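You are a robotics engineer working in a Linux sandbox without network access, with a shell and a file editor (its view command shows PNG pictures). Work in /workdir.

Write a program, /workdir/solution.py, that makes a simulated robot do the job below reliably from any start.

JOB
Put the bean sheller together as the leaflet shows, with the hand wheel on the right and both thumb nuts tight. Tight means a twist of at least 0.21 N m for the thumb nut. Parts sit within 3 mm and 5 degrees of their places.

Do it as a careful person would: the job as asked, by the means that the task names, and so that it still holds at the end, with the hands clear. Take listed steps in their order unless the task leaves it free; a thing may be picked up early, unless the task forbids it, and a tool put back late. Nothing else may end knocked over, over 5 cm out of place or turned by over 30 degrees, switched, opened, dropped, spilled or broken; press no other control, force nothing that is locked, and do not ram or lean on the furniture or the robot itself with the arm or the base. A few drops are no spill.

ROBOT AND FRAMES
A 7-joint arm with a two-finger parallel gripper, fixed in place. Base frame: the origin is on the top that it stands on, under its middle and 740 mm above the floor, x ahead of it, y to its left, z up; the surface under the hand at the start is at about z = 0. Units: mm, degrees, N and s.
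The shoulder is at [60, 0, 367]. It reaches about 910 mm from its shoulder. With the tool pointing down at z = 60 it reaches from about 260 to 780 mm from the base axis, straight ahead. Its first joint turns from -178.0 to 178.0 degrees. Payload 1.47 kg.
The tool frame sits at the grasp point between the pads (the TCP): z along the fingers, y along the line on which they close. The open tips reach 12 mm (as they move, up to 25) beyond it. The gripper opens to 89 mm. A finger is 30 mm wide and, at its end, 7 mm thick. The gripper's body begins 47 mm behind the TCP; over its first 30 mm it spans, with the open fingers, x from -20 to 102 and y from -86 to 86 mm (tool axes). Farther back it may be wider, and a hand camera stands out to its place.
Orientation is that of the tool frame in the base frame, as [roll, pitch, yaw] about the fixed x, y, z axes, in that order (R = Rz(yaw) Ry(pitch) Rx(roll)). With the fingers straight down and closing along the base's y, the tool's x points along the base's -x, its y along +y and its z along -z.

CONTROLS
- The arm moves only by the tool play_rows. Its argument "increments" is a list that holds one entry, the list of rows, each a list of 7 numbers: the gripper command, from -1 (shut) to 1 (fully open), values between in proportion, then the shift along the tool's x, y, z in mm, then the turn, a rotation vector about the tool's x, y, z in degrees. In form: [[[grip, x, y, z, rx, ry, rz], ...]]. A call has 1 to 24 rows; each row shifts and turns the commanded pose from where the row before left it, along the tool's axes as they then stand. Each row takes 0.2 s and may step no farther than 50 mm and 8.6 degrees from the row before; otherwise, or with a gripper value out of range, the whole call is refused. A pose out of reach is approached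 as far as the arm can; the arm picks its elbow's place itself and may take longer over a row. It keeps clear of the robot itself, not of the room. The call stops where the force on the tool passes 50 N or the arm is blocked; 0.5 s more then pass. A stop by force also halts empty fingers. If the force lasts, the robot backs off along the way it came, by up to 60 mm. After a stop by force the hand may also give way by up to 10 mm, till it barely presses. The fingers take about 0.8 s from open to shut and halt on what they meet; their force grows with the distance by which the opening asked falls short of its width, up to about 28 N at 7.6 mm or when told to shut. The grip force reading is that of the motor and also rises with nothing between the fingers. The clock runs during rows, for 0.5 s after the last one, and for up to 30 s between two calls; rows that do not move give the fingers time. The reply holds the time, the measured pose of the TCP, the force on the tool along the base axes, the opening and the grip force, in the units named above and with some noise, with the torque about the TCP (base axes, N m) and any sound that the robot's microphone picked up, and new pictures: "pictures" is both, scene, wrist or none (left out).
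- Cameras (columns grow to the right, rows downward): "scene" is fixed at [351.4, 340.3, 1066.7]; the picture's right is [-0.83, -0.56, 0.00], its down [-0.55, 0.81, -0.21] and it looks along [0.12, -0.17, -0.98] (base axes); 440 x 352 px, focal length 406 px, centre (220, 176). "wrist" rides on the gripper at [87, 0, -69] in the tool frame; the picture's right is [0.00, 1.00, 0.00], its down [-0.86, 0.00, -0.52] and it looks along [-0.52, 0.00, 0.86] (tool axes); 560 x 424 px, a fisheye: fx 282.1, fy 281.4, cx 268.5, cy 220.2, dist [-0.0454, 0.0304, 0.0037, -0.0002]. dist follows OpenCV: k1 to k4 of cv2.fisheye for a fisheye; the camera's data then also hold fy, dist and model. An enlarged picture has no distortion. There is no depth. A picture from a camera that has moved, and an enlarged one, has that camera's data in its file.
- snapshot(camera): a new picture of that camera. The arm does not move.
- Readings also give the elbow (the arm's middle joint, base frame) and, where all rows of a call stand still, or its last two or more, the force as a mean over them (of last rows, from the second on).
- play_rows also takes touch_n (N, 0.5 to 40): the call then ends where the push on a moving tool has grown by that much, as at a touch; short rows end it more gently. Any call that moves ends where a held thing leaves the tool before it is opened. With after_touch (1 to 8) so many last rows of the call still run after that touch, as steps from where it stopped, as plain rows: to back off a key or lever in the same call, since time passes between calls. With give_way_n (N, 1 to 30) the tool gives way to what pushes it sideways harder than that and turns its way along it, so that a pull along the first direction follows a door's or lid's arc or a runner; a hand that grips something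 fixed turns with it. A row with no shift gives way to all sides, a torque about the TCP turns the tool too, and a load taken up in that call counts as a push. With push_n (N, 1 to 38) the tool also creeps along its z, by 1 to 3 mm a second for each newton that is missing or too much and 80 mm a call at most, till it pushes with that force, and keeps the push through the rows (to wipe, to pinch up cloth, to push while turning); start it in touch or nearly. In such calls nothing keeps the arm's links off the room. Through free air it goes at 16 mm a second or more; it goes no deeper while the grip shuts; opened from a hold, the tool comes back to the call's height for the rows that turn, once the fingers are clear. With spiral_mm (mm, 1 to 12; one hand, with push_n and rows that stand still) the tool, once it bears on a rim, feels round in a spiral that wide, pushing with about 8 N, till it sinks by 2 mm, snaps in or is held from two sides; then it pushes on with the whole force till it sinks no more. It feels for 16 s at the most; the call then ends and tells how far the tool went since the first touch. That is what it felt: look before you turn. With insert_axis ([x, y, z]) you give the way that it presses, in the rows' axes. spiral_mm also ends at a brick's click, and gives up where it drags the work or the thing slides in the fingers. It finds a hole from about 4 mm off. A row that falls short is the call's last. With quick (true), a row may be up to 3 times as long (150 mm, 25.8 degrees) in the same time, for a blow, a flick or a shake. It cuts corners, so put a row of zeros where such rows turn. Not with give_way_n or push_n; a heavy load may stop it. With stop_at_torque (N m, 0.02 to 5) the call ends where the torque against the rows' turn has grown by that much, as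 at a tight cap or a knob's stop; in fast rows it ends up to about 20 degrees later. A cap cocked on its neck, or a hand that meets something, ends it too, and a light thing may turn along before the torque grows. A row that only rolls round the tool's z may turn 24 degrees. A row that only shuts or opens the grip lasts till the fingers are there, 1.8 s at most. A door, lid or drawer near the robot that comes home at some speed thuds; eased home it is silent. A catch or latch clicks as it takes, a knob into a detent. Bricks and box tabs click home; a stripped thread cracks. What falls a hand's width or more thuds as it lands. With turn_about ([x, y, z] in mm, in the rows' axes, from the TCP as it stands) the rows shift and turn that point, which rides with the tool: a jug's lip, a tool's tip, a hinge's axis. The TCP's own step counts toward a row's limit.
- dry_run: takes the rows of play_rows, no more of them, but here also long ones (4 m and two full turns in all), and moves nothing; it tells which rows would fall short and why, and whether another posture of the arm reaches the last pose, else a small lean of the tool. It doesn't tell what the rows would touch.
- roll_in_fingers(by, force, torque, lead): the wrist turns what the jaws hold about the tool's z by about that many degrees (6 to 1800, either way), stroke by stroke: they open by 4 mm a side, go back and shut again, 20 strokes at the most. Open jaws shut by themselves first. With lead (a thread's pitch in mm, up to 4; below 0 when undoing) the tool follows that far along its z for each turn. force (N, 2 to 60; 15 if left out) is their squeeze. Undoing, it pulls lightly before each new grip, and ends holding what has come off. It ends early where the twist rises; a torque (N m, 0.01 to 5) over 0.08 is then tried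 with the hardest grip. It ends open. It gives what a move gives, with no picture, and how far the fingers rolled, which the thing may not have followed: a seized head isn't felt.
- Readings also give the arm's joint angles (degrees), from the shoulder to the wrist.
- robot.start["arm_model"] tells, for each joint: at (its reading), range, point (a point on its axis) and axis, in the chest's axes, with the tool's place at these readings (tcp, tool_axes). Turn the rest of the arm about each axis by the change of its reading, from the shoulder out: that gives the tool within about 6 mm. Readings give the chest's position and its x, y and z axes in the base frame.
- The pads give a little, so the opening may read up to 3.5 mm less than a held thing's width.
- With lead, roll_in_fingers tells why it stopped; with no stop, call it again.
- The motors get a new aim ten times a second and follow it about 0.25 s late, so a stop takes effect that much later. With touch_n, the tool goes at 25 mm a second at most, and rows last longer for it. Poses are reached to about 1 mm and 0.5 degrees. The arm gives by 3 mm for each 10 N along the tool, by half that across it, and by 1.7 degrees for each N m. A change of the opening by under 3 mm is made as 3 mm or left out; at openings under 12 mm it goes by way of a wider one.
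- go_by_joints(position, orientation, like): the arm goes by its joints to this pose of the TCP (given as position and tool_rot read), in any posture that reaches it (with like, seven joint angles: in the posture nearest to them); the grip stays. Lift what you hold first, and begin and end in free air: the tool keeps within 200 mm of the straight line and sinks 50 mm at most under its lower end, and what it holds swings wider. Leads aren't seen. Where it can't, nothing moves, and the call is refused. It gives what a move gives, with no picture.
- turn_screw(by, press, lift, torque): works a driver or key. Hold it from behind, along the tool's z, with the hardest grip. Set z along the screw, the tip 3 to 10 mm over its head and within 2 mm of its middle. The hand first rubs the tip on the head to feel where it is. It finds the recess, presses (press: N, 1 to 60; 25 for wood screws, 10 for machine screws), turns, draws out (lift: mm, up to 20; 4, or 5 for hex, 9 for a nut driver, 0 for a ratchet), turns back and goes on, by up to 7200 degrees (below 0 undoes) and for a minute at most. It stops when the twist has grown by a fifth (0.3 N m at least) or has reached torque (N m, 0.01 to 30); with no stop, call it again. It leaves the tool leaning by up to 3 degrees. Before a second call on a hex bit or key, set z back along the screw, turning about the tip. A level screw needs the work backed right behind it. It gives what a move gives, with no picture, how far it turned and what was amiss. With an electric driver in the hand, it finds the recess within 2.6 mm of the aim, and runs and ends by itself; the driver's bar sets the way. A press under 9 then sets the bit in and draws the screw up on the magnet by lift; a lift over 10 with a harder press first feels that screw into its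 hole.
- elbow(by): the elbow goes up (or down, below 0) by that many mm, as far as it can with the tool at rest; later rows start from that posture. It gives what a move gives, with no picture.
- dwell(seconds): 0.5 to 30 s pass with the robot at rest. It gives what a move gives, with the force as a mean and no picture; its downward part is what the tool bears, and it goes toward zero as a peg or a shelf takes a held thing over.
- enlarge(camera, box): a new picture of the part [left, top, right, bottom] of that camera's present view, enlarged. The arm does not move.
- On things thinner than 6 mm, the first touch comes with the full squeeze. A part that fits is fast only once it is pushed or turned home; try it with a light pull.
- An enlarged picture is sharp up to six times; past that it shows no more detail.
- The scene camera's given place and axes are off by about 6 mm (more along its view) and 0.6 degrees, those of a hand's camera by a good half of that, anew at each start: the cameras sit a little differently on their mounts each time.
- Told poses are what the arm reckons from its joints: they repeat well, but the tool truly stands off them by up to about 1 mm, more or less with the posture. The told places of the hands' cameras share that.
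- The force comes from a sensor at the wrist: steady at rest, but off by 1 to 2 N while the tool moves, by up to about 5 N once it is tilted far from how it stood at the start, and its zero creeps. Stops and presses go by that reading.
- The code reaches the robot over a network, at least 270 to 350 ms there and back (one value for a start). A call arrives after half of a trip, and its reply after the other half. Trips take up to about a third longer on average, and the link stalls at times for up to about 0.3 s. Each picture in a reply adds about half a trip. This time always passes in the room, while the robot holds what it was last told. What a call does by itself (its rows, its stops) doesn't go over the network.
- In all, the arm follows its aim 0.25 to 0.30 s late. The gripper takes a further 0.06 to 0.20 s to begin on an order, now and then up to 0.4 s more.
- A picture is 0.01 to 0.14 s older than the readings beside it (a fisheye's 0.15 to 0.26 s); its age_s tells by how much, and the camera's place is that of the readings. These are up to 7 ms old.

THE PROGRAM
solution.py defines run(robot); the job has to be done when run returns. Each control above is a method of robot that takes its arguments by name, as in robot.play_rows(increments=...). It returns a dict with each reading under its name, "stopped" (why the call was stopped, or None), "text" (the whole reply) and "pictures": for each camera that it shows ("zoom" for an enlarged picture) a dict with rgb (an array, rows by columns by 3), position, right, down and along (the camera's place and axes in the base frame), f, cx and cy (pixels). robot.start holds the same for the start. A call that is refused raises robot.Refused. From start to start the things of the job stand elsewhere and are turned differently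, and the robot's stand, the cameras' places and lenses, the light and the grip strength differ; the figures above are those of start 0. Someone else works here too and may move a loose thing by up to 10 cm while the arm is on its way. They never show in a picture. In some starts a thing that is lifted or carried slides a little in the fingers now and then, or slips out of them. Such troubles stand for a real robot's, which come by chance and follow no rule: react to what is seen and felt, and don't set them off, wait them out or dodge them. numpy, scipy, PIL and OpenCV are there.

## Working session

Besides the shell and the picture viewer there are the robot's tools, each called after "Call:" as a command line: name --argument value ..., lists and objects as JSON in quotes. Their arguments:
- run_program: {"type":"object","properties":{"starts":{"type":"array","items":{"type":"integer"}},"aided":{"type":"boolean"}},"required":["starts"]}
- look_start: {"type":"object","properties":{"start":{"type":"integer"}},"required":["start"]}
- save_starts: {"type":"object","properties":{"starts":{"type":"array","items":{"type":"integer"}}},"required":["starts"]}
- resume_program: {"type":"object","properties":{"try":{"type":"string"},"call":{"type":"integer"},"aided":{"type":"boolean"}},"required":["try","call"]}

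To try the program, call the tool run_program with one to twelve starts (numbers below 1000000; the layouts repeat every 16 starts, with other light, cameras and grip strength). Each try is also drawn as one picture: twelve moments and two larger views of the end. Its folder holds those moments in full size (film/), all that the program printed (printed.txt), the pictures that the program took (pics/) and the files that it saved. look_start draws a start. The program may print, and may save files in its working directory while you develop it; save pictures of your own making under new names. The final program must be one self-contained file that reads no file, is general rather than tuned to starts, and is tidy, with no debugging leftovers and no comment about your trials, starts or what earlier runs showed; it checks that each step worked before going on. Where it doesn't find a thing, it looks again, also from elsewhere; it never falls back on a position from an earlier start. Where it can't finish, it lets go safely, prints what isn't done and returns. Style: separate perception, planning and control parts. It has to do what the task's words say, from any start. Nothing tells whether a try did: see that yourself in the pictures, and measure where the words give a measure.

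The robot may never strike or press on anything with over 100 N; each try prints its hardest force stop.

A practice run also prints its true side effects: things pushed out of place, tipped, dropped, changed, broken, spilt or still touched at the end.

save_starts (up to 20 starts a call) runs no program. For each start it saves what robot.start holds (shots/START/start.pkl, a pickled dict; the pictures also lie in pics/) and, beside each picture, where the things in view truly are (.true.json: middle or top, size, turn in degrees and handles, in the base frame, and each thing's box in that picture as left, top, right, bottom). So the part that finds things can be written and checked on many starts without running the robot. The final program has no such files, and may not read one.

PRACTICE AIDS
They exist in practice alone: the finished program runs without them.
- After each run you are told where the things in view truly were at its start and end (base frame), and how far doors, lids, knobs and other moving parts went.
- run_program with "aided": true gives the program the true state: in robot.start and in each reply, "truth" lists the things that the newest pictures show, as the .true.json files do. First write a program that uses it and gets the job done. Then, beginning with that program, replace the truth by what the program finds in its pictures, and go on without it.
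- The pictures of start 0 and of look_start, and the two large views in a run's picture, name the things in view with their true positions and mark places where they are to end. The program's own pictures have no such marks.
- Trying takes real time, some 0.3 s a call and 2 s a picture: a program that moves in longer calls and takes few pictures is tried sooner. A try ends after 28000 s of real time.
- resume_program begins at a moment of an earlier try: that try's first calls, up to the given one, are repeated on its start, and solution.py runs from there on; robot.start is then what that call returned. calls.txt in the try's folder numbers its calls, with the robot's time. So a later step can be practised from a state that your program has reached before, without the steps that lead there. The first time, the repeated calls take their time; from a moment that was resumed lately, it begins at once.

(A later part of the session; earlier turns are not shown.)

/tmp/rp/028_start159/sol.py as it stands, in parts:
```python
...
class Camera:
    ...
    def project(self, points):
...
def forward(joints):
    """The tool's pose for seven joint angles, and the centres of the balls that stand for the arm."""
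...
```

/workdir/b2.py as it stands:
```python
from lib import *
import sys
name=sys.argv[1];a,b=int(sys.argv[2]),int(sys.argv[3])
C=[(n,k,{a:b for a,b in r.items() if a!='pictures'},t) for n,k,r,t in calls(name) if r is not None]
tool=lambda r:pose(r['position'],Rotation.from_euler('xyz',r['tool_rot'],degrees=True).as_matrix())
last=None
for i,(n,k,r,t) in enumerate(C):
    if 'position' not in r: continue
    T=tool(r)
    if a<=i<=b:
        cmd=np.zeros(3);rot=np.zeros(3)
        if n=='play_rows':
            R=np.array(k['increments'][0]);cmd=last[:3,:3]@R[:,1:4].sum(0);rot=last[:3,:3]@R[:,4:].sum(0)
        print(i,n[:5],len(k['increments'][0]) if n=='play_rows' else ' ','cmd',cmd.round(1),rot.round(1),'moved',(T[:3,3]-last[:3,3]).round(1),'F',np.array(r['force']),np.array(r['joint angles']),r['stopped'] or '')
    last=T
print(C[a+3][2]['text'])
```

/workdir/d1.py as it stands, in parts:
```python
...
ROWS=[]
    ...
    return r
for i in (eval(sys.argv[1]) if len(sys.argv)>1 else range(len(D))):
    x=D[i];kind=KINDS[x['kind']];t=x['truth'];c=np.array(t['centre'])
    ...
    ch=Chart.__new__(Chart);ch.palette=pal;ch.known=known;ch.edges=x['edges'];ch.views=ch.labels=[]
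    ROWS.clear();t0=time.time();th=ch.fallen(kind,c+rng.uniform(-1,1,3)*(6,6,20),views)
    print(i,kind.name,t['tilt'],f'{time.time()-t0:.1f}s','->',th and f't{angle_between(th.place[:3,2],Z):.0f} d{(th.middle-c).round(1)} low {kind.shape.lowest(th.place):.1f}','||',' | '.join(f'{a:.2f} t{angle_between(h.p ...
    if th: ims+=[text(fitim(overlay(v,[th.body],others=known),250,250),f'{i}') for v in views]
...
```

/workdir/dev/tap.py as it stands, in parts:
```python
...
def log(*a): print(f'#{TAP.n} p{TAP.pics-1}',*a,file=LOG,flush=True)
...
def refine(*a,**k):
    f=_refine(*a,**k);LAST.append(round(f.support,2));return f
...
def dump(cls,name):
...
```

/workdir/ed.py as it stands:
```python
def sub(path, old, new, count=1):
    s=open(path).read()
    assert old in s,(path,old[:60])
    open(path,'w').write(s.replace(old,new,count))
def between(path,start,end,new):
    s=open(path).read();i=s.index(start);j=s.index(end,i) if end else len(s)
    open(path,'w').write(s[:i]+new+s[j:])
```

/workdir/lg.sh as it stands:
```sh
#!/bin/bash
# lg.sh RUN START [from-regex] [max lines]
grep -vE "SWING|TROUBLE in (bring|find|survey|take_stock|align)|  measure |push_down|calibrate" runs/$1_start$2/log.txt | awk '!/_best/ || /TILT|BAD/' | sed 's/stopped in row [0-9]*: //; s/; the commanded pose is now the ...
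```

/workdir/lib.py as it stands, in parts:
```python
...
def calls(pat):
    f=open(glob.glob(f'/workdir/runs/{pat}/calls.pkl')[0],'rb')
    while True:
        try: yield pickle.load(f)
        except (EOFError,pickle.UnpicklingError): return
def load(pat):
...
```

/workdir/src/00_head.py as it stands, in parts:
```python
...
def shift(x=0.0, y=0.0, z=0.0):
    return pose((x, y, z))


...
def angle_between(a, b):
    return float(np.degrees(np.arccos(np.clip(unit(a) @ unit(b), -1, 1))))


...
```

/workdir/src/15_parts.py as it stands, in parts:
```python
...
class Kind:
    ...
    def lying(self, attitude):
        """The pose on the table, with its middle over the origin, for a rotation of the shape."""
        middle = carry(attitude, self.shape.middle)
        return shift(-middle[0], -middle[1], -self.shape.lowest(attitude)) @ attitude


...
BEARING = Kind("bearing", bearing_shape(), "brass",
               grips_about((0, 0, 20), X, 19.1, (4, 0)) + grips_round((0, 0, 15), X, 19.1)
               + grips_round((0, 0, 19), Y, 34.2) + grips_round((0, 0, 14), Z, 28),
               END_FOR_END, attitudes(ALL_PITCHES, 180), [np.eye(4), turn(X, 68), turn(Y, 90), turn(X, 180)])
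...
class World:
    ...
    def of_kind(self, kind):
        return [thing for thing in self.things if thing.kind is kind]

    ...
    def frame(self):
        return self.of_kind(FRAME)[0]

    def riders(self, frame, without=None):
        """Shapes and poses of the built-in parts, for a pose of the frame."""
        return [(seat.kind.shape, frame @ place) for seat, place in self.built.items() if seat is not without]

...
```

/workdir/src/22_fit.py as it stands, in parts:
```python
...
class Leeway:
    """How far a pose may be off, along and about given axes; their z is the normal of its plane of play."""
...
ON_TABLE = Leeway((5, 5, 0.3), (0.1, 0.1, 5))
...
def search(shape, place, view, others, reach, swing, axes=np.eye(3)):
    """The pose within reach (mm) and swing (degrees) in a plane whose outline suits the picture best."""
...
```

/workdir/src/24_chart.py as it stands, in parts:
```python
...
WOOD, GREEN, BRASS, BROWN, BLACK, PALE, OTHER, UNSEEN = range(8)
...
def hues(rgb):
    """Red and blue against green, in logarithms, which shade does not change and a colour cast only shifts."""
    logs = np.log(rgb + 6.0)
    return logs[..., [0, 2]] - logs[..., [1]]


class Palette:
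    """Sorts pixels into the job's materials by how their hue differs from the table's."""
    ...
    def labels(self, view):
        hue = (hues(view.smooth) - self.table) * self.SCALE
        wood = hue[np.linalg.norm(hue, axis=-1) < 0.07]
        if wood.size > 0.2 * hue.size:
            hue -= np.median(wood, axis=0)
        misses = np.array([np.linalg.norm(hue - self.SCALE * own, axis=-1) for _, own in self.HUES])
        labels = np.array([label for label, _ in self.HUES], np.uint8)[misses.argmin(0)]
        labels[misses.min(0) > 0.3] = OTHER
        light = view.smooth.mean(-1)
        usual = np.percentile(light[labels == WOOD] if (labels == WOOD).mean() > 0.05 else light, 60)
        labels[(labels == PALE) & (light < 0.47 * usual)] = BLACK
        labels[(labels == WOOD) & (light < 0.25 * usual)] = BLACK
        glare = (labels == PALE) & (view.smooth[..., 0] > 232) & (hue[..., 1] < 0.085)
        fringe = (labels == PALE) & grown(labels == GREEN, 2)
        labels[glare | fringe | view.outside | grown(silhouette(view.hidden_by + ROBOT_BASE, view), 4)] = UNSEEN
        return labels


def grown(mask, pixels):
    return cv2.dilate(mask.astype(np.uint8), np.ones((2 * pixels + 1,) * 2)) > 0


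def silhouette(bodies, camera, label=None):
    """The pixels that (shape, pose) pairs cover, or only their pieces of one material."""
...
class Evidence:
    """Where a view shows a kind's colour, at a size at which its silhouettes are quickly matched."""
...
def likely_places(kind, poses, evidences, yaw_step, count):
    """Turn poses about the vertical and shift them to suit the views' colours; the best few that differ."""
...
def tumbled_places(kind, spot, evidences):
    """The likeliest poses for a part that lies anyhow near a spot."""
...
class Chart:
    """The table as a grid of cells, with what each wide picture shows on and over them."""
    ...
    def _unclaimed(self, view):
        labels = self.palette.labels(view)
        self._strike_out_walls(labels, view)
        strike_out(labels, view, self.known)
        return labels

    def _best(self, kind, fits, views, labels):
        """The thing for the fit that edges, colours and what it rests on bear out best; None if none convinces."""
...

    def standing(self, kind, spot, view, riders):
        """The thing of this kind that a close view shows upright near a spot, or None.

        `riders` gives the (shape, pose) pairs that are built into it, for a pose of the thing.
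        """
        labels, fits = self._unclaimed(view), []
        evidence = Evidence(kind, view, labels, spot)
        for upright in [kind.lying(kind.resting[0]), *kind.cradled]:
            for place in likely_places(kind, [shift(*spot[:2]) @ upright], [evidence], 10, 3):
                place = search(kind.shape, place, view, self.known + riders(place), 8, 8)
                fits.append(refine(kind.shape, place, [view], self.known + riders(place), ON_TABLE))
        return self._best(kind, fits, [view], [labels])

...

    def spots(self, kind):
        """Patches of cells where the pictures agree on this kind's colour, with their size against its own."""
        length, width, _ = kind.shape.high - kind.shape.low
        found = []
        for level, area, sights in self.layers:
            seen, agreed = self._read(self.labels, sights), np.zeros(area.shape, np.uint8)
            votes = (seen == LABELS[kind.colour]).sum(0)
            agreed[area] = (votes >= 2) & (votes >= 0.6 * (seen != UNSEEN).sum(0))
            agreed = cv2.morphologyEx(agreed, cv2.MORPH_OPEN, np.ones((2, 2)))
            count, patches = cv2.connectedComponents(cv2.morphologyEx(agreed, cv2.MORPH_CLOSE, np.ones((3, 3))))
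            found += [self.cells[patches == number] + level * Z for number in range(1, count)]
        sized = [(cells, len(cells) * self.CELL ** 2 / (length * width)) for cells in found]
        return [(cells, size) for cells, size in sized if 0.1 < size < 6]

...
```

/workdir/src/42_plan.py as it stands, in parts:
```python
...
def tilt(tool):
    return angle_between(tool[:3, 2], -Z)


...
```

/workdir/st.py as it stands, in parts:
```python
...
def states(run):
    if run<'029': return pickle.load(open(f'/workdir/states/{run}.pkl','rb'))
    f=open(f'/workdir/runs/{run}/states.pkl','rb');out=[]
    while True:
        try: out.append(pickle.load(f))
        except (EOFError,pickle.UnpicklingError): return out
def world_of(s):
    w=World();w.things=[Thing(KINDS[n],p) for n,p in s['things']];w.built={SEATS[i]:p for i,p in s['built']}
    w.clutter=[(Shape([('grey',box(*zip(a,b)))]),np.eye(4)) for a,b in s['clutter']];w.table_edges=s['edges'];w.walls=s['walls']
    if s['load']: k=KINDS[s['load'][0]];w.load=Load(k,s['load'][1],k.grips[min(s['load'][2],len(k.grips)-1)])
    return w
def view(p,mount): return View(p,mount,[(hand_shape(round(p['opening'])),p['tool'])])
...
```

```bash
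cd /workdir && python3 - <<'EOF'
from st import *
import glob,os
ok=[];
for p in sorted(glob.glob('runs/0*/calls.pkl')):
    run=p.split('/')[1];last=None
    for name,k,r,tag in calls(run):
        if name=='go_by_joints':
            if r is None: print(run,tag,'from',np.round(last['joint angles']),np.round(last['position']),'to',np.round(k['like']),np.round(k['position']),'tilt',round(tilt(forward(np.array(k['like']))[0])))
            else: ok.append(r['joint angles'])
        if r and 'position' in r: last=r
ok=np.array(ok);print(len(ok),ok.min(0),ok.max(0),np.percentile(ok,[.2,99.8],axis=0))
EOF
grep -h "  inspect" runs/031_*/log.txt runs/028_*/log.txt | head -0; for f in runs/031_*/log.txt runs/028_*/log.txt; do awk '/SEAT/{s=$4" "$5" "$6} /  inspect/{gsub(/\[/," [ ");gsub(/\]/," ] "); for(i=1;i<=NF;i++) if($i=="]"){print s, $(i+1), ($(i+3)=="]"?"empty":""); break}}' $f; done | sed 's/[0-9]*\.[0-9] \(0\.[0-9]*\)/\1/' | sed 's/left //;s/right //' | sort | awk '{k=$1" "($2~/^0/?"":$2); v=($NF=="empty"?$(NF-1)"e":$NF); a[k]=a[k]" "v} END{for(k in a) print k":"a[k]}'
```

```text
028_start151 bring from [ 57.  -6.  10. 161.  84. -20. -49.] [340. 251. 212.] to [ 17.  -2.  13. 147.  65.  24.  -1.] [427. 243. 206.] tilt 32
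031_start177 put_down from [-39.   7.  -6. 114. -51.  40. -80.] [ 420. -475.  362.] to [ -19.  -16.  -49.  115. -104.  -18.   -2.] [ 366. -461.  591.] tilt 76
031_start177 put_down from [ -8. -25. -53. 127. -64.  -8. -49.] [ 365. -461.  590.] to [  -0.  -39.  -90.  116. -158.  -75.   76.] [ 131. -279.  429.] tilt 61
031_start177 put_down from [-16. -95. -62. 139. -18.  80. -58.] [ 131. -279.  429.] to [ -42.    6.  -63.  123. -137.  -81.   35.] [ 168. -287.  377.] tilt 43
031_start177 put_down from [-11. -84. -61. 143. -28.  76. -66.] [ 169. -287.  378.] to [ -83.   51.  -36.  129. -115.  -88.   -7.] [ 131. -279.  169.] tilt 61
031_start181 bring from [-28.  -3.  -2. 149.  -0.  34.  -5.] [ 381. -183.  176.] to [ -44.  -23.   26.  158. -165.  -45.  -75.] [221. -23. 215.] tilt 1
3368 [-117.4  -55.7  -71.2   41.4 -165.9  -41.8 -160.3] [106.   64.2 101.8 178.2  83.8 122.4 158.6] [[ -97.19  -42.35  -65.33   56.13  -49.06  -11.21 -158.63]
 [  91.7    56.65   72.94  173.11   40.55   98.77  153.18]]
chute 869.6: 0.73
upper bearing: bearing 0.42e 0.42e 0.42e 0.42e 0.47e 0.75 0.76 0.78 0.78 0.78 0.78 0.79 0.79 0.8 0.8 0.8 0.8 0.8 0.8 0.81 0.81 0.81 0.81 0.82 0.82 0.82 0.82 0.82 0.82 0.82 0.83 0.83 0.83 0.84 0.84 0.84 0.84 0.84 0.84 0.85 0.86 0.86 0.86 0.88 0.91
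pressure roller: 0.66 0.67 0.71 0.73 0.74 0.75 0.75 0.75 0.76 0.76 0.77
lower bearing: bearing 0.14e 0.76 0.76 0.8 0.8 0.8 0.8 0.82 0.82 0.82 0.82 0.82 0.82 0.82 0.83 0.83 0.83 0.83 0.83 0.83 0.84 0.84 0.85 0.85 0.86 0.86 0.87 0.88 0.89 0.89 0.89 0.91
guard 1372.4: 0.54
chute 942.3: 0.74
chute 1228.0: 0.66
guard 887.4: 0.68
drive roller: 0.2e 0.63 0.63 0.65 0.65 0.66 0.66 0.66 0.67 0.68 0.68 0.68 0.69 0.69 0.74
chute 1046.7: 0.73
guard 749.0: 0.76
chute 823.3: 0.68
thumb nut: 0.11e 0.16e 0.77 0.77 0.79 0.8 0.8 0.8 0.81 0.83 0.83 0.83 0.83 0.84 0.85 0.85 0.86 0.87 0.87 0.88 0.88 0.88 0.88 0.9 0.91 0.91
guard 1110.9: 0.78
chute 691.9: 0.77
guard 998.9: 0.76
guard 938.0: 0.7
```

```bash
cd /workdir && ./lg.sh 028 149 "SEAT drive" 14 200; ./lg.sh 031 181 "SEAT right upper" 70 260 | tail -n +5
```

```text
#213 p38 SEAT drive roller 337.2
#224 p39 pick [127 -179 21.] tilt 29 cost 3.8 w 27.1 26.7 [-82 -2 10 146 5 64 50.]
#228 p40 measure_load [0.5 -0.2 -0.6 0.1 0.4 -0.1] [0.59]
#234 p43 measure_load [-0.1 0 0.2 0.3 -1.6 0.3] [0.69]
#234 p43 align [-0.1 0 0.2 0.3 -1.6 0.3] [0.3 -0 -0.4 0 0 0 ] [0.56]
#245 p43 lower False [0.3 -0.1 8.8 -0.1 0 0.3] [0 1 -2.] [16 7 -4 157 -18 43 -11.]
#250 p45 measure_load [0.4 -0.1 1.5 -0.1 -4.9 -0.3] [0.64]
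#250 p45 align [0.4 -0.1 1.5 -0.1 -4.9 -0.3] [0.3 -0.2 -0.1 0 -0 0.1] [0.6]
#261 p45 lower False [-0.3 -0.5 8.3 -0.2 0.2 0.1] [-0 0 -2.] [15 4 -4 161 -19 38 -12.]
#266 p47 measure_load [0.3 0.2 0 -0.1 -3.9 -0.4] [0.64]
#266 p47 align [0.3 0.2 0 -0.1 -3.9 -0.4] [-0 -0.6 0.4 -0 0 0.3] [0.51]
#277 p47 lower False [0 -0.4 10.8 -0.3 -0.1 0.3] [-0 1 -2.] [14 0 -5 164 -19 34 -13.]
#282 p49 measure_load [-0.1 -0.1 0.4 0.2 -1.3 -0.1] [0.65]
#282 p49 align [-0.1 -0.1 0.4 0.2 -1.3 -0.1] [0.4 -0.5 0.5 -0 0 0.4] [0.61]
#645 p120 align [-0.2 0 0.3 0.2 -0 -0 ] [-0.2 -0.1 -0.1 -0.1 -0 0.2] [0.84, 0.79]
#653 p120 sink_to [0.2 0.3 0.2] 8
#671 p121 measure_load [-0.2 0.6 -1 -1.7 -0.7 0.1] [0.82]
#678 p121 slide_in True aside 0.0 4.9:8 4.9:14 5.4:15/-1 5.9:17/-1 6.7:20/-4 7.9:21/-3 8.4:24/-2 9.8:24/-3 11.7:25/-2
#683 p123 inspect [0 0.1 3.9 1.2 1.2 0 ] 0.8 [(90.0, 1)]
#693 p123 sink_to [-0.3 0.3 0.4] 7
#698 p123 STOP play_rows the held thing left the tool [-0.5, -0.6, 0.5] [321.4, 47.2, 124.8] 13.4
#703 p123 STOP play_rows the held thing left the tool [-1.5, -1.0, 3.3] [321.1, 47.1, 124.9] 13.1
#708 p123 STOP play_rows the held thing left the tool [-2.1, -0.8, 3.2] [320.7, 46.6, 125.1] 13.4
#715 p123 STOP play_rows the held thing left the tool [-1.1, -1.6, 1.9] [321.4, 46.4, 125.2] 12.8
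#718 p123 press_home
#721 p125 inspect [0 0 -0.2 0.2 0.3 -0 ] 0.8 [(86.0, 0)]
#721 p125 SEAT pressure roller 997.4
#733 p127 pick [252 -222 37.] lean 0 tilt 10 cost 1.2 spare 20 w 27.1 26.9 [-70 -13 13 160 20 38 56.]
#735 p128 measure_load [0.8 -0.7 -0.9 -0.1 0.1 -0.1] [0.62, 0.63, 0.2]
#740 p129 measure_load [0.8 0.8 -0.1 -0.1 0.2 0.1] [0.64, 0.64, 0.44]
#745 p131 align [-0.1 -0.2 0.2 -0 -0.2 -0 ] [-0.6 0.2 -0.4 -0 0 0 ] 0.7
#752 p131 sink_to [-0 0.1 -1.4] 7
#753 p131 lower True [-0 -0.2 1.3 -0 0.2 0.2] [0 0 2.] [3 -11 2 172 -13 27 -28.]
#758 p133 inspect [0.2 0.1 1 -0 -0.4 0.1] 0.73 [(91.0, 8)]
#758 p133 SEAT chute 1046.7
#770 p135 pick [543 220 37.] lean 0 tilt 0 cost 0.0 spare 25 w 60.2 60.2 [25 19 0 111 -0 50 53.]
#772 p136 measure_load [-0.9 -0.5 -0.4 -0.3 0.2 0.3] [0.47, 0.49, 0.34]
#777 p137 measure_load [0.1 -0.3 -0.4 0.4 0.2 -0.6] [0.5, 0.5, 0.49]
#782 p139 align [0.1 0 0.3 0 -0.8 0.2] [0.2 -0.4 0.6 0 0 -0.1] 0.6
#788 p139 sink_to [-0.3 0.1 -0.2] 6
#789 p139 lower False [0.4 -0.1 11.5 0 -0.1 -0 ] [-0 0 -0.] [-6 -8 0 174 -0 14 41.]
#792 p140 align [-0.3 -0.4 -0.1 0 -0.1 0 ] [0.2 0.2 0.3 0 0 -0.1] 0.69
#799 p140 sink_to [-0.4 0 -0.8] 7
#800 p140 lower True [0.4 -0.4 -0 0.1 -0.1 -0 ] [-0 -0 2.] [-6 -4 1 174 -1 11 41.]
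#805 p142 inspect [0.3 -1.3 0.3 -0.3 -0 -0.5] 0.73 [(51.0, 0)]
#805 p142 SEAT guard 1110.9
#818 p144 pick [789 11 19.] lean 0 tilt 10 cost 0.3 spare 21 w 13.9 14.1 [8 63 -6 44 -4 70 77.]
#820 p145 measure_load [0.2 -1.1 0.2 -0.2 -0.3 0.1] [0.8]
#826 p146 measure_load [-0.4 0.4 -0 0 -0.2 0 ] [0.79]
#831 p148 align [0.1 0.1 -0.4 -0.1 0.1 0 ] [-0.2 0 -0.1 -0 -0 0 ] [0.78, 0.85]
#838 p148 sink_to [0.3 0.1 -1 ] 7
#839 p148 lower True [0.6 -0.1 -0.8 0.1 -0.2 -0 ] [-0 -0 3.] [4 -21 2 172 -8 38 149.]
#844 p150 inspect [0.7 -0.3 -0.7 -0.3 -0.1 0.1] 0.78 [(119.0, 0)]
#844 p150 SEAT left thumb nut 1161.7
#855 p152 pick [382 -183 9.] lean 0 tilt 0 cost 0.0 spare 15 w 27.9 27.2 [-29 -3 -0 149 0 34 -10.]
#857 p153 measure_load [0.6 -0.7 -0.8 0.2 0.4 -0.1] [0.89]
#858 p153 REFUSED go_by_joints it found no way there; nothing moved
#868 p154 measure_load [-1.1 -0.1 -0.2 -0 -0.2 -0.1] [0.86]
#873 p156 align [0 0.1 0 0.1 0.1 -0.1] [-0.5 0.2 -0.4 -0 0 -0.1] [0.84, 0.9]
#880 p156 sink_to [-0.2 -0 -1.1] 7
#881 p156 lower True [0.4 0.1 6.6 -0.2 -0 0.2] [-0 0 0.] [-47 -12 32 161 -167 -30 -71.]
#886 p158 inspect [-0 0.2 6 -0.5 0.3 -0.3] 0.8 [(128.0, 0)]
#998 p158 draw_up 0.34 110
#1000 p158 tighten
#1003 p160 inspect [-0.2 0.3 0.1 -0.2 0.7 -0.2] 0.77 [(122.0, 0)]
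#1003 p160 SEAT right thumb nut 1421.4
#1016 p162 pick [366 -356 9.] lean 0 tilt 0 cost 2.0 spare 5 w 27.9 27.5 [-49 13 -0 128 -0 39 -111.]
#1018 p163 measure_load [-0.1 0.2 -1.4 -0.3 0.5 -0 ] [0.85]
#1023 p164 measure_load [-0 0.1 0.2 0.2 0 0.2] [0.85]
#1028 p166 align [0.1 -0.3 -0.1 -0 -0 0.1] [-0.1 0.1 -0.2 -0 -0 0 ] [0.83, 0.82]
#1034 p166 sink_to [-0 -0.3 0.6] 6
#1035 p166 lower True [-0.1 0.5 6.9 -0.2 -0.2 -0.1] [0 0 1.] [14 -22 0 171 0 31 -30.]
#1040 p168 inspect [0.4 0.2 6.8 -0.3 -0.5 -0.7] 0.83 [(128.0, 0)]
#1097 p168 draw_up 0.34 260
#1099 p168 tighten
#1102 p170 inspect [0.2 0.9 1 0.6 -0.2 -0 ] 0.85 [(122.0, 0)]
#1104 p170 END 1593.7 cpu 76 MB 400
```

```bash
cd /workdir && python3 - <<'EOF'
from st import *
import glob,os
for p in sorted(glob.glob('runs/0*/calls.pkl')):
    run=p.split('/')[1];last=None
    for name,k,r,tag in calls(run):
        if name=='go_by_joints' and r is not None and last and min(last['joint angles'][5],r['joint angles'][5])<3:
            print(run,tag,'from',np.round(last['joint angles']),'like',np.round(k['like']),'got',np.round(r['joint angles']),np.round(r['position']),'tilt',round(tilt(forward(np.array(k['like']))[0])))
        if r and 'position' in r: last=r
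EOF
python3 b2.py 031_start181 857 866 | cut -c1-220
```

```text
028_start151 pick from [ 40.   3.   9. 140.  21.  19.  -5.] like [ 57.   1.   4. 169.  44. -27. -12.] got [ 49.   2.  12. 169.  43. -27. -12.] [339. 250. 172.] tilt 34
028_start151 bring from [ 56.   2.   5. 168.  44. -26. -12.] like [ 52.  -7.  14. 161.  84. -19. -49.] got [ 57.  -6.  10. 161.  84. -20. -49.] [340. 251. 212.] tilt 34
028_start151 pick from [ 13.   0. -20. 132.  46.  69.  49.] like [  47.   44.  -38.  109.  -23.   -8. -124.] got [  48.   44.  -39.  108.  -29.   -8. -118.] [724. 178. 184.] tilt 45
028_start151 bring from [  48.   44.  -39.  109.  -29.   -8. -118.] like [  45.   29.  -34.  110.  -28.    4. -127.] got [  44.   29.  -33.  110.  -29.    4. -127.] [721. 177. 282.] tilt 45
030_start167 pick from [  6.   6. -18. 123. -10.  43. -12.] like [  47.   38.  -37.  110.  -24.   -3. -126.] got [  47.   38.  -37.  110.  -26.   -4. -125.] [724. 178. 224.] tilt 45
030_start167 pick from [  47.   38.  -37.  110.  -26.   -4. -125.] like [  48.   44.  -38.  109.  -23.   -8. -124.] got [  48.   44.  -38.  109.  -25.   -8. -122.] [724. 176. 184.] tilt 45
030_start167  from [  48.   44.  -39.  109.  -30.   -8. -117.] like [  45.   29.  -33.  110.  -30.    4. -125.] got [  44.   29.  -33.  110.  -30.    4. -125.] [720. 177. 282.] tilt 45
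031_start181 bring from [ -39.  -22.   22.  157. -167.  -44.  -72.] like [ -47.  -16.   30.  160. -165.  -35.  -74.] got [ -46.  -15.   30.  160. -166.  -35.  -73.] [221. -23. 175.] tilt 1
031_start181 tighten from [ -46.  -13.   31.  161. -166.  -32.  -72.] like [ -45.  -22.   27.  159. -165.  -42.  -75.] got [ -44.  -22.   27.  159. -165.  -42.  -75.] [220. -22. 203.] tilt 1
031_start181 tighten from [ -44.  -22.   27.  159. -165.  -42.  -75.] like [ -8. -27.   0. 131.   0.  76.  17.] got [ -8. -27.   0. 131.   0.  76.  17.] [397. -48. 400.] tilt 0
031_start181 tighten from [ -8. -27.   0. 131.   0.  76.  17.] like [ -48.  -22.   30.  159. -163.  -42.   14.] got [ -48.  -22.   30.  159. -164.  -42.   14.] [221. -23. 203.] tilt 0
031_start181 tighten from [ -48.  -22.   30.  159. -164.  -42.   14.] like [ -51.  -14.   35.  161. -165.  -32.   17.] got [ -50.  -13.   35.  160. -166.  -32.   18.] [222. -23. 162.] tilt 0
031_start181 pick from [ -44.  -13.   30.  160. -168.  -31.   33.] like [ -42.  -21.   26.  158. -167.  -41.   31.] got [ -43.  -21.   27.  159. -166.  -41.   30.] [221. -22. 202.] tilt 0
031_start181 pick from [ -43.  -21.   27.  159. -166.  -41.   30.] like [ -49.    9.   -0.  126.    0.   45. -111.] got [ -53.    9.    4.  126.   -1.   46. -111.] [ 366. -356.  216.] tilt 0
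858 play_ 1 cmd [0. 0. 0.] [0. 0. 0.] moved [0.  0.  0.1] F [-0.4 -1.2 -0.1] [-27.9  -3.1  -1.8 148.7  -0.4  34.4  -5.1] 
859 play_ 7 cmd [ 33.7 -35.6  28.4] [-17.   -3.7  32.1] moved [ 41.2 -23.2  33.5] F [-0.7 -0.8 -0.1] [-27.9  -6.   -0.3 150.  -23.8  23.1 -15.3] 
860 play_ 7 cmd [47.   4.6 36.3] [-15.7  -1.8  33.5] moved [43.8 21.5 36. ] F [-0.9 -0.6 -0.2] [-29.   -8.9   2.5 151.2 -49.2  12.2 -23.8] 
861 play_ 7 cmd [35.3 46.8 27.4] [-14.7   1.1  34.2] moved [22.7 57.6 20.3] F [-1.2  0.  -0.6] [-29.8 -11.4   5.1 152.4 -72.1   1.5 -34.5] 
862 play_ 7 cmd [ 2.  72.1  5.6] [-13.5   3.9  34.5] moved [-16.5  71.8  -1.1] F [-0.9  0.3 -1.1] [-35.5 -14.2  12.4 153.3 -97.1 -10.4 -42.5] 
863 play_ 7 cmd [-42.2  68.6 -17.7] [-12.7   7.3  34. ] moved [-59.5  54.5 -21.6] F [-0.6 -0.1 -0.2] [ -37.   -17.3   15.9  155.1 -119.1  -21.1  -53.8] 
864 play_ 7 cmd [-81.5  36.8 -29.3] [-11.6  11.3  32.5] moved [-91.7  13.5 -23.9] F [-0.5 -0.3 -0.2] [ -38.6  -20.    19.5  156.2 -143.3  -32.6  -62.9] 
865 play_ 6 cmd [-103.   -11.8  -17.5] [-10.7  16.   29.9] moved [-100.5  -35.7   -3.9] F [-0.3 -1.1  0. ] [ -39.2  -22.    22.2  157.4 -167.3  -44.4  -71.8] 
866 go_by   cmd [0. 0. 0.] [0. 0. 0.] moved [  0.4   0.6 -41. ] F [-0.5 -1.  -0.1] [ -46.2  -15.2   29.8  159.9 -165.5  -34.9  -73.4] 
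clock: 1190.3
position: [466.1, -184.9, 246.0]
tool_rot: [149.0, -0.7, 43.6]
force: [-0.9, -0.6, -0.2]
moment: [0.11, -0.11, 0.08]
grip_width: 27.2
grip_force: 27.6
joint angles: [-29.0, -8.9, 2.5, 151.2, -49.2, 12.2, -23.8]
elbow: [67.0, -1.1, 664.9]
joints allow a turn about the tool's z of: [290.0, -150.0]
chest position: [-0.1, -0.0, 366.9]
chest axes: [[1.0, 0.0, 0.0], [0.0, 1.0, 0.0], [0.0, 0.0, 1.0]]
```

```bash
cd /workdir && python3 - <<'EOF'
import glob,re,collections,numpy as np
d=collections.defaultdict(list)
for f in glob.glob('runs/031_*/log.txt')+glob.glob('runs/028_*/log.txt')+glob.glob('runs/030_*/log.txt'):
    for l in open(f):
        m=re.search(r'  measure ([a-z ]+) \[.*\] \[([0-9.]+)\]',l)
        if m: d[m[1]].append(float(m[2]))
for k,v in d.items(): print(k,len(v),sorted(v)[:12],np.median(v))
EOF
grep -h "_best" runs/031_*/log.txt | grep -v None | awk '{print $4,$5}' | head -0; grep -h "_best" runs/031_*/log.txt | grep " 1 \[" | sed 's/.*_best //; s/\[.*\]//' | cut -c1-75 | sort | awk '{print}' | head -90
```

```text
bearing 129 [0.51, 0.54, 0.58, 0.59, 0.63, 0.73, 0.74, 0.75, 0.75, 0.75, 0.76, 0.76] 0.82
frame 264 [0.46, 0.51, 0.58, 0.58, 0.6, 0.63, 0.64, 0.64, 0.64, 0.64, 0.65, 0.65] 0.72
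drive roller 30 [0.63, 0.63, 0.63, 0.63, 0.65, 0.65, 0.65, 0.66, 0.66, 0.69, 0.7, 0.7] 0.7
pressure roller 22 [0.7, 0.73, 0.73, 0.74, 0.75, 0.75, 0.76, 0.76, 0.76, 0.77, 0.77, 0.78] 0.775
chute 29 [0.55, 0.59, 0.6, 0.62, 0.62, 0.63, 0.64, 0.65, 0.65, 0.65, 0.65, 0.65] 0.66
guard 15 [0.68, 0.69, 0.73, 0.83, 0.84, 0.84, 0.84, 0.86, 0.86, 0.88, 0.88, 0.89] 0.86
thumb nut 36 [0.78, 0.79, 0.8, 0.81, 0.82, 0.82, 0.82, 0.82, 0.83, 0.83, 0.83, 0.83] 0.84
bearing 1  0.58 0.58 0.63 t0 -> t0 0 0 -0 -1 0
bearing 1  0.67 0.92 0.67 t0 -> t0 -1 1 -0 1 0
bearing 1  0.68 0.66 0.72 t0 -> t0 -0 -0 -0 -0 0
bearing 1  0.68 0.75 0.70 t0 -> t0 0 1 -0 1 0
bearing 1  0.68 0.91 0.66 t0 -> t0 -1 1 -0 1 0
bearing 1  0.69 0.89 0.66 t0 -> t0 -1 0 -0 1 0
bearing 1  0.70 0.93 0.70 t0 -> t0 1 -0 -0 -0 0
bearing 1  0.73 0.93 0.64 t0 -> t0 -1 -0 -0 0 0
bearing 1  0.74 0.51 0.69 t0 -> t0 0 -1 -0 0 0
bearing 1  0.74 0.86 0.68 t0 -> t0 0 -0 -0 -0 0
bearing 1  0.75 0.69 0.61 t0 -> t0 -0 -0 -1 -1 0
bearing 1  0.75 0.89 0.65 t0 -> t0 0 -0 -1 -0 0
bearing 1  0.75 0.94 0.67 t0 -> t0 -2 -0 -0 0 0
bearing 1  0.76 0.67 0.65 t0 -> t0 -0 1 -0 -0 0
bearing 1  0.79 0.96 0.71 t0 -> t0 -2 -0 -0 0 0
bearing 1  0.80 0.79 0.59 t0 -> t0 -3 -1 -0 0 0
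bearing 1  0.80 0.92 0.66 t0 -> t0 0 -0 -0 -0 0
bearing 1  0.80 0.93 0.67 t0 -> t0 -0 -0 -0 -1 0
bearing 1  0.82 0.93 0.75 t0 -> t0 1 -0 -0 -0 0
bearing 1  0.82 0.96 0.61 t0 -> t0 -2 0 -0 -0 0
bearing 1  0.83 0.91 0.69 t0 -> t0 -1 0 -0 -0 0
bearing 1  0.84 0.95 0.65 t0 -> t0 -0 -0 -0 -0 0
bearing 1  0.86 0.95 0.62 t0 | 0.72 0.90 0.64 t0 -> t0 -1 1 -0 1 0
bearing 1  0.86 0.95 0.71 t0 -> t0 0 0 -0 1 0
chute 1  0.66 0.96 0.87 t0 -> t0 0 -1 -1 0 0
chute 1  0.67 0.98 0.82 t0 -> t0 -1 -0 0 -0 0
chute 1  0.73 0.97 0.86 t0 -> t0 0 -1 0 -0 0
chute 1  0.80 0.99 0.80 t0 -> t0 -1 1 -0 0 0
chute 1  0.82 0.98 0.82 t0 -> t0 -2 -1 -0 1 0
chute 1  0.82 0.99 0.81 t0 -> t0 0 0 1 0 0
drive roller 1  0.64 0.85 0.73 t0 | 0.40 0.61 0.53 t0 -> t0 -1 -0 0 0 0
drive roller 1  0.67 0.86 0.66 t0 | 0.40 0.56 0.36 t0 -> t0 -1 1 -0 0 0
drive roller 1  0.68 0.61 0.68 t8 -> t8 -0 2 0 -0 0
drive roller 1  0.68 0.73 0.68 t0 -> t0 -0 0 -0 0 0
drive roller 1  0.68 0.85 0.69 t0 | 0.38 0.77 0.43 t8 | 0.45 0.59 0.50 t0 -
drive roller 1 }
frame 1  0.47 0.85 0.80 t0 -> t0 4 3 -0 0 0
frame 1  0.48 0.93 0.84 t0 -> t0 -5 -2 -0 -1 0 BAD
frame 1  0.58 0.85 0.83 t0 -> t0 -1 -3 -0 -1 0
frame 1  0.63 0.59 0.65 t0 | 0.35 0.40 0.56 t0 -> t0 -0 0 -0 0 0
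frame 1  0.63 0.79 0.81 t0 -> t0 -0 0 -0 0 0
frame 1  0.63 0.79 0.82 t0 -> t0 -0 0 -0 0 0
frame 1  0.65 0.96 0.68 t0 -> t0 0 -5 -1 -0 0 BAD
frame 1  0.68 0.97 0.83 t0 -> t0 2 4 0 0 0
frame 1  0.69 0.64 0.67 t0 | 0.37 0.59 0.64 t0 -> t0 -1 0 -0 -0 0
frame 1  0.72 0.65 0.61 t0 -> t0 -2 1 -0 -0 0
frame 1  0.72 0.65 0.63 t0 -> t0 -2 1 -0 -0 0
frame 1  0.72 0.97 0.93 t0 | 0.37 0.94 0.90 t0 -> t0 -1 0 0 1 0
frame 1  0.73 0.65 0.62 t0 -> t0 -2 1 -0 -0 0
frame 1  0.73 0.90 0.50 t0 -> t0 -9 -1 -1 -0 0 BAD
frame 1  0.76 0.66 0.60 t0 | 0.55 0.67 0.60 t0 -> t0 0 0 0 -0 0
frame 1  0.76 0.67 0.61 t0 | 0.43 0.66 0.58 t0 -> t0 -2 1 -0 -0 0
frame 1  0.80 0.61 0.62 t0 | 0.57 0.62 0.62 t0 -> t0 1 1 0 -0 0
guard 1  0.65 0.99 0.93 t0 | 0.55 0.99 0.93 t0 -> t0 1 -1 -1 -0 0
guard 1  0.75 0.99 0.92 t0 | 0.63 0.99 0.91 t0 -> t0 -2 1 -0 -0 0
guard 1  0.75 1.00 0.91 t0 | 0.62 0.99 0.90 t0 -> t0 0 0 0 -0 0
guard 1  0.76 0.99 0.92 t0 | 0.63 0.99 0.92 t0 -> t0 -1 2 0 1 0
guard 1  0.81 0.99 0.95 t0 | 0.67 0.99 0.95 t0 -> t0 1 -1 0 0 0
guard 1  0.86 0.99 0.91 t0 | 0.67 0.99 0.91 t0 -> t0 -1 0 -0 0 0
pressure roller 1   -> None
pressure roller 1   -> None
pressure roller 1   -> None
pressure roller 1  0.69 0.95 0.79 t0 | 0.49 0.71 0.17 t0 -> t0 -0 0 -0 0 0
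pressure roller 1  0.70 0.81 0.79 t0 | 0.46 0.77 0.32 t0 -> t0 0 -0 0 0 0
pressure roller 1  0.70 0.83 0.80 t0 -> t0 -1 2 -0 0 0
pressure roller 1  0.72 0.83 0.86 t0 -> t0 0 0 -0 -0 0
pressure roller 1  0.77 0.87 0.79 t0 | 0.40 0.77 0.36 t0 -> t0 -0 1 0 1 0
pressure roller 1  0.78 0.91 0.87 t0 | 0.45 0.83 0.36 t0 -> t0 1 0 -0 -0 0
roller rest 1  0.49 0.54 0.72 t0 -> t0 -1 1 1 -0 0
roller rest 1  0.59 0.82 0.70 t0 -> t0 1 -0 0 0 0
roller rest 1  0.60 0.43 0.68 t0 -> t0 -0 -1 0 1 0
roller rest 1  0.61 0.69 0.84 t0 | 0.36 0.50 0.54 t0 -> t0 1 1 1 -0 0
roller rest 1  0.62 0.85 0.71 t0 -> t0 -1 -1 1 0 0
roller rest 1  0.64 0.78 0.67 t0 -> t0 1 1 -0 0 0
thumb nut 1   -> None
thumb nut 1   -> None
thumb nut 1  0.75 0.89 0.59 t0 -> t0 -1 1 -0 0 0
thumb nut 1  0.76 0.72 0.49 t0 -> t0 -0 0 -0 0 0
thumb nut 1  0.76 0.83 0.65 t0 -> t0 1 0 -0 -0 0
thumb nut 1  0.77 0.84 0.53 t0 -> t0 0 -0 -0 -0 0
thumb nut 1  0.77 0.86 0.63 t0 -> t0 -1 2 -0 0 0
thumb nut 1  0.77 0.93 0.49 t0 -> t0 0 0 -0 0 0
thumb nut 1  0.78 0.83 0.56 t0 -> t0 -0 1 -0 0 0
thumb nut 1  0.79 0.89 0.63 t0 -> t0 0 -0 -0 -0 0
thumb nut 1  0.81 0.83 0.50 t0 -> t0 -2 1 -0 -0 0
thumb nut 1  0.81 0.85 0.52 t0 -> t0 -0 -0 -0 -0 0
thumb nut 1  0.83 0.84 0.64 t0 -> t0 1 0 -0 0 0
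thumb nut 1  0.83 0.88 0.62 t0 -> t0 -0 0 -0 -0 0
```

```bash
cd /workdir && cat > e3.py <<'EOF'
from st import *
import os
tot=[]
for run in sorted(os.path.basename(p) for p in glob.glob('runs/031_*')):
    S=load(run);st=states(run);sv=[s for s in st if s[0]=='survey'][0];pal=Palette.__new__(Palette);pal.table=sv[4];w=world_of(sv[3])
    B=[t.body for t in w.of_kind(BEARING)];ins=[];out=[]
    for p in S[:sv[3]['pics']]:
        v=view(p,sv[3]['mount']);L=pal.labels(v)
        hue=(hues(v.smooth)-pal.table)*pal.SCALE;wood=hue[np.linalg.norm(hue,axis=-1)<.07]
        if wood.size>.2*hue.size: hue-=np.median(wood,axis=0)
        m=silhouette(B,v);core=~grown(~m,1);clip=v.smooth[...,0]>240
        ins.append(hue[core&clip&(L!=BRASS)&(L!=UNSEEN)]);out.append(hue[~grown(m,5)&clip&(L==WOOD)])
    ins=np.vstack(ins);out=np.vstack(out)
    f=lambda a:(len(a),np.percentile(a,[1,10,50,90,99],axis=0).T.round(2).tolist()) if len(a) else 0
    print(run,'in',f(ins),'\n     out',f(out))
EOF
python3 e3.py
```

```text
031_start176 in (975, [[-0.1, -0.08, -0.05, -0.02, 0.0], [-0.18, -0.17, -0.15, -0.13, -0.11]]) 
     out (121495, [[-0.09, -0.05, -0.03, -0.01, 0.0], [-0.0, 0.01, 0.01, 0.03, 0.04]])
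031_start177 in (2543, [[-0.13, -0.12, -0.09, -0.05, -0.02], [-0.16, -0.16, -0.14, -0.12, -0.1]]) 
     out (36846, [[-0.06, -0.04, -0.02, -0.01, 0.0], [-0.01, 0.0, 0.02, 0.03, 0.04]])
031_start178 in (12326, [[-0.17, -0.16, -0.12, -0.06, -0.03], [-0.18, -0.17, -0.14, -0.1, -0.05]]) 
     out (386210, [[-0.1, -0.06, -0.02, 0.0, 0.01], [-0.01, -0.0, 0.01, 0.02, 0.04]])
031_start179 in 0 
     out (62, [[-0.04, -0.04, -0.04, -0.04, -0.04], [0.02, 0.02, 0.02, 0.03, 0.03]])
031_start180 in 0 
     out 0
031_start181 in (12166, [[-0.13, -0.11, -0.07, -0.04, -0.02], [-0.17, -0.16, -0.13, -0.1, -0.08]]) 
     out (197691, [[-0.09, -0.07, -0.04, -0.01, 0.05], [-0.02, 0.0, 0.02, 0.03, 0.05]])
```

```bash
cd /workdir && cat ed.py && python3 - <<'EOF'
from ed import *
sub('src/24_chart.py','''        glare = (labels == PALE)''','''        labels[(view.smooth[..., 0] > 240) & (hue[..., 1] < -0.05)] = BRASS  # it shines beyond the camera's range
        glare = (labels == PALE)''')
between('src/24_chart.py','    def standing(self','    def spots(self','''    def _resting_fits(self, kind, attitudes, spot, views, evidence, riders):
        """Fits for a thing that lies near a spot in one of these attitudes; the evidence is the first view's."""
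        for attitude in attitudes:
            for place in likely_places(kind, [shift(*spot[:2]) @ attitude], [evidence], 10, 3):
                place = search(kind.shape, place, views[0], self.known + riders(place), 8, 8)
                yield refine(kind.shape, place, views, self.known + riders(place), ON_TABLE)

    def standing(self, kind, spot, view, riders):
        """The thing of this kind that a close view shows upright near a spot, or None.

        `riders` gives the (shape, pose) pairs that are built into it, for a pose of the thing.
        """
        labels, attitudes = self._unclaimed(view), [kind.lying(kind.resting[0]), *kind.cradled]
        fits = self._resting_fits(kind, attitudes, spot, [view], Evidence(kind, view, labels, spot), riders)
        return self._best(kind, list(fits), [view], [labels])

    def fallen(self, kind, spot, views):
        """The part of this kind that several close views show in any attitude near a spot, or None."""
        labels, attitudes = [self._unclaimed(view) for view in views], [*map(kind.lying, kind.resting), *kind.cradled]
        evidences = [Evidence(kind, view, image, spot) for view, image in zip(views, labels)]
        fits = [refine(kind.shape, place, views, self.known, Leeway((6, 6, 6), (15, 15, 15)), (3, 2, 1.4, 1, 0.7, 0.4))
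                for place in tumbled_places(kind, spot, evidences)]
        fits += self._resting_fits(kind, attitudes, spot, views, evidences[0], lambda place: [])
        return self._best(kind, fits, views, labels)

''')
EOF
sed -n '/def _best/,/def spots/p' src/24_chart.py | head -60
```

```text
def sub(path, old, new, count=1):
    s=open(path).read()
    assert old in s,(path,old[:60])
    open(path,'w').write(s.replace(old,new,count))
def between(path,start,end,new):
    s=open(path).read();i=s.index(start);j=s.index(end,i) if end else len(s)
    open(path,'w').write(s[:i]+new+s[j:])
    def _best(self, kind, fits, views, labels):
        """The thing for the fit that edges, colours and what it rests on bear out best; None if none convinces."""
        def merit(fit):
            thing, skin = Thing(kind, fit.place), carry(fit.place, kind.shape.skin)
            gap = min([skin[:, 2].min()] + [shape.distance(carry(inverse(place), skin)).min() for shape, place in self.known])
            return (fit.support + agreement(thing, views, labels) + agreement(thing, self.views, self.labels)
                    - np.clip(0.08 * (abs(gap) - 2), 0, 0.25))

        merits = [merit(fit) if fit.support > 0.35 else 0 for fit in fits]
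        return Thing(kind, fits[np.argmax(merits)].place) if max(merits, default=0) > 1.3 else None

    def _resting_fits(self, kind, attitudes, spot, views, evidence, riders):
        """Fits for a thing that lies near a spot in one of these attitudes; the evidence is the first view's."""
        for attitude in attitudes:
            for place in likely_places(kind, [shift(*spot[:2]) @ attitude], [evidence], 10, 3):
                place = search(kind.shape, place, views[0], self.known + riders(place), 8, 8)
                yield refine(kind.shape, place, views, self.known + riders(place), ON_TABLE)

    def standing(self, kind, spot, view, riders):
        """The thing of this kind that a close view shows upright near a spot, or None.

        `riders` gives the (shape, pose) pairs that are built into it, for a pose of the thing.
        """
        labels, attitudes = self._unclaimed(view), [kind.lying(kind.resting[0]), *kind.cradled]
        fits = self._resting_fits(kind, attitudes, spot, [view], Evidence(kind, view, labels, spot), riders)
        return self._best(kind, list(fits), [view], [labels])

    def fallen(self, kind, spot, views):
        """The part of this kind that several close views show in any attitude near a spot, or None."""
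        labels, attitudes = [self._unclaimed(view) for view in views], [*map(kind.lying, kind.resting), *kind.cradled]
        evidences = [Evidence(kind, view, image, spot) for view, image in zip(views, labels)]
        fits = [refine(kind.shape, place, views, self.known, Leeway((6, 6, 6), (15, 15, 15)), (3, 2, 1.4, 1, 0.7, 0.4))
                for place in tumbled_places(kind, spot, evidences)]
        fits += self._resting_fits(kind, attitudes, spot, views, evidences[0], lambda place: [])
        return self._best(kind, fits, views, labels)

    def spots(self, kind):
```

```bash
cd /workdir && cat > adddrop.py <<'EOF'
# adddrop.py RUN kind pics...
from st import *
run,kind=sys.argv[1:3];pics=list(map(int,sys.argv[3:]));S=load(run);st=states(run)
sv=min((s for s in st if s[0]=='survey' and s[3]['pics']>pics[-1]),key=lambda s:s[3]['pics'])
NAME={'bearing':'roller bearing','chute':'feed chute','guard':'finger guard'}.get(kind,kind)
v=view(S[pics[0]],sv[3]['mount'])
t=min((t for t in S[pics[0]]['truth'] if t['name']==NAME),key=lambda t:np.linalg.norm(v.project(np.array(t['centre']))-v.size/2))
D=pickle.load(open('drops.pkl','rb'))
w=world_of(sv[3]);things=[(x.kind.name,x.place) for x in w.things if np.linalg.norm(x.middle-t['centre'])>15]+[(s.kind.name,w.frame.place@p) for s,p in w.built.items()]
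D.append(dict(kind=kind,truth=t,shots=[S[i] for i in pics],mount=sv[3]['mount'],table=sv[4],things=things,edges=sv[3]['edges']));print(len(D)-1,t)
pickle.dump(D,open('drops.pkl','wb'))
EOF
python3 adddrop.py 031_start177 bearing 97 98 99; python3 adddrop.py 031_start180 "thumb nut" 117 118 119; python3 adddrop.py 031_start181 "drive roller" 82 83 84
python3 - <<'EOF'
from ed import *
sub('d1.py',"ROWS.clear();t0","FITS.clear();ROWS.clear();t0")
sub('d1.py',"for i in (eval","""FITS=[];_b=Chart._best
def _best(s,kind,fits,views,labels): FITS.extend(fits);return _b(s,kind,fits,views,labels)
Chart._best=_best
for i in (eval""")
sub('d1.py',"' | '.join(f'{a:.2f} t{angle_between(h.place[:3,2],Z):.0f} d{np.linalg.norm(h.middle-c):.1f}' for h,a in sorted(ROWS,key=lambda r:-r[1])[:3])","' | '.join(f'{s:.2f} {a:.2f} t{angle_between(h.place[:3,2],Z):.0f} d{np.linalg.norm(h.middle-c):.1f}' for h,a,s in sorted([(h,a,f.support) for (h,a),f in zip(ROWS,[f for f in FITS if f.support>.35])],key=lambda r:-r[1]-r[2])[:4])")
EOF
python3 d1.py
```

```text
16 {'name': 'roller bearing', 'centre': [389.0, -230.0, 14.0], 'size': [19.0, 34.0, 28.0], 'yaw': -80.0, 'tilt': 0, 'foot_top_z': [0.0, 28.0]}
17 {'name': 'thumb nut', 'centre': [583.0, -41.0, 9.0], 'size': [28.0, 28.0, 18.0], 'yaw': -165.0, 'tilt': 0, 'foot_top_z': [0.0, 18.0]}
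18 {'name': 'drive roller', 'centre': [474.0, 296.0, 22.0], 'size': [160.0, 64.0, 64.0], 'yaw': 125.0, 'tilt': 138, 'foot_top_z': [-35.0, 78.0]}
0 thumb nut 90 2.7s -> t90 d[-0.3  0.2  0.1] low 0.2 || 
1 thumb nut 0 1.8s -> t1 d[-0.7  0.2 -0.4] low 118.5 || 
2 bearing 0 5.5s -> t1 d[-2.4  1.4 -1.2] low 12.7 || 
3 bearing 90 4.2s -> t90 d[-0.   1.  -1.1] low -1.2 || 
4 bearing 90 4.5s -> t90 d[-0.7  1.6 -0.7] low -0.4 || 
5 bearing 0 5.0s -> t0 d[-0.5  1.9 -0.8] low -1.0 || 
6 pressure roller 126 1.8s -> t12 d[-0.9  0.9  0.2] low 82.9 || 
7 thumb nut 0 3.3s -> t1 d[ 0.2 -0.3 -1.1] low -1.2 || 
8 thumb nut 180 2.8s -> t179 d[ 0.  -0.5 -1. ] low -1.3 || 
9 thumb nut 50 2.8s -> t52 d[ 0.6 -1.9  0. ] low 0.1 || 
10 thumb nut 0 1.8s -> t1 d[ 0.6 -1.9 -0. ] low 118.9 || 
11 bearing 90 4.5s -> t92 d[ 0.3 -2.3  1.8] low 1.2 || 
12 bearing 0 4.4s -> t0 d[ 1.5 -0.2  0.9] low 0.9 || 
13 bearing 90 4.6s -> t90 d[ 1.9 -0.6 -0.2] low 0.1 || 
14 chute 79 3.9s -> t78 d[ 1.1 -0.6 -0.6] low -0.9 || 
15 pressure roller 97 1.7s -> t8 d[ 0.7 -1.4  0.6] low 0.4 || 
16 bearing 0 4.7s -> None || 
17 thumb nut 0 3.1s -> t1 d[ 0.5  0.5 -0.5] low -0.5 || 
18 drive roller 138 2.2s -> t9 d[ 0.9 -0.9 -1.3] low -1.0 || 
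```

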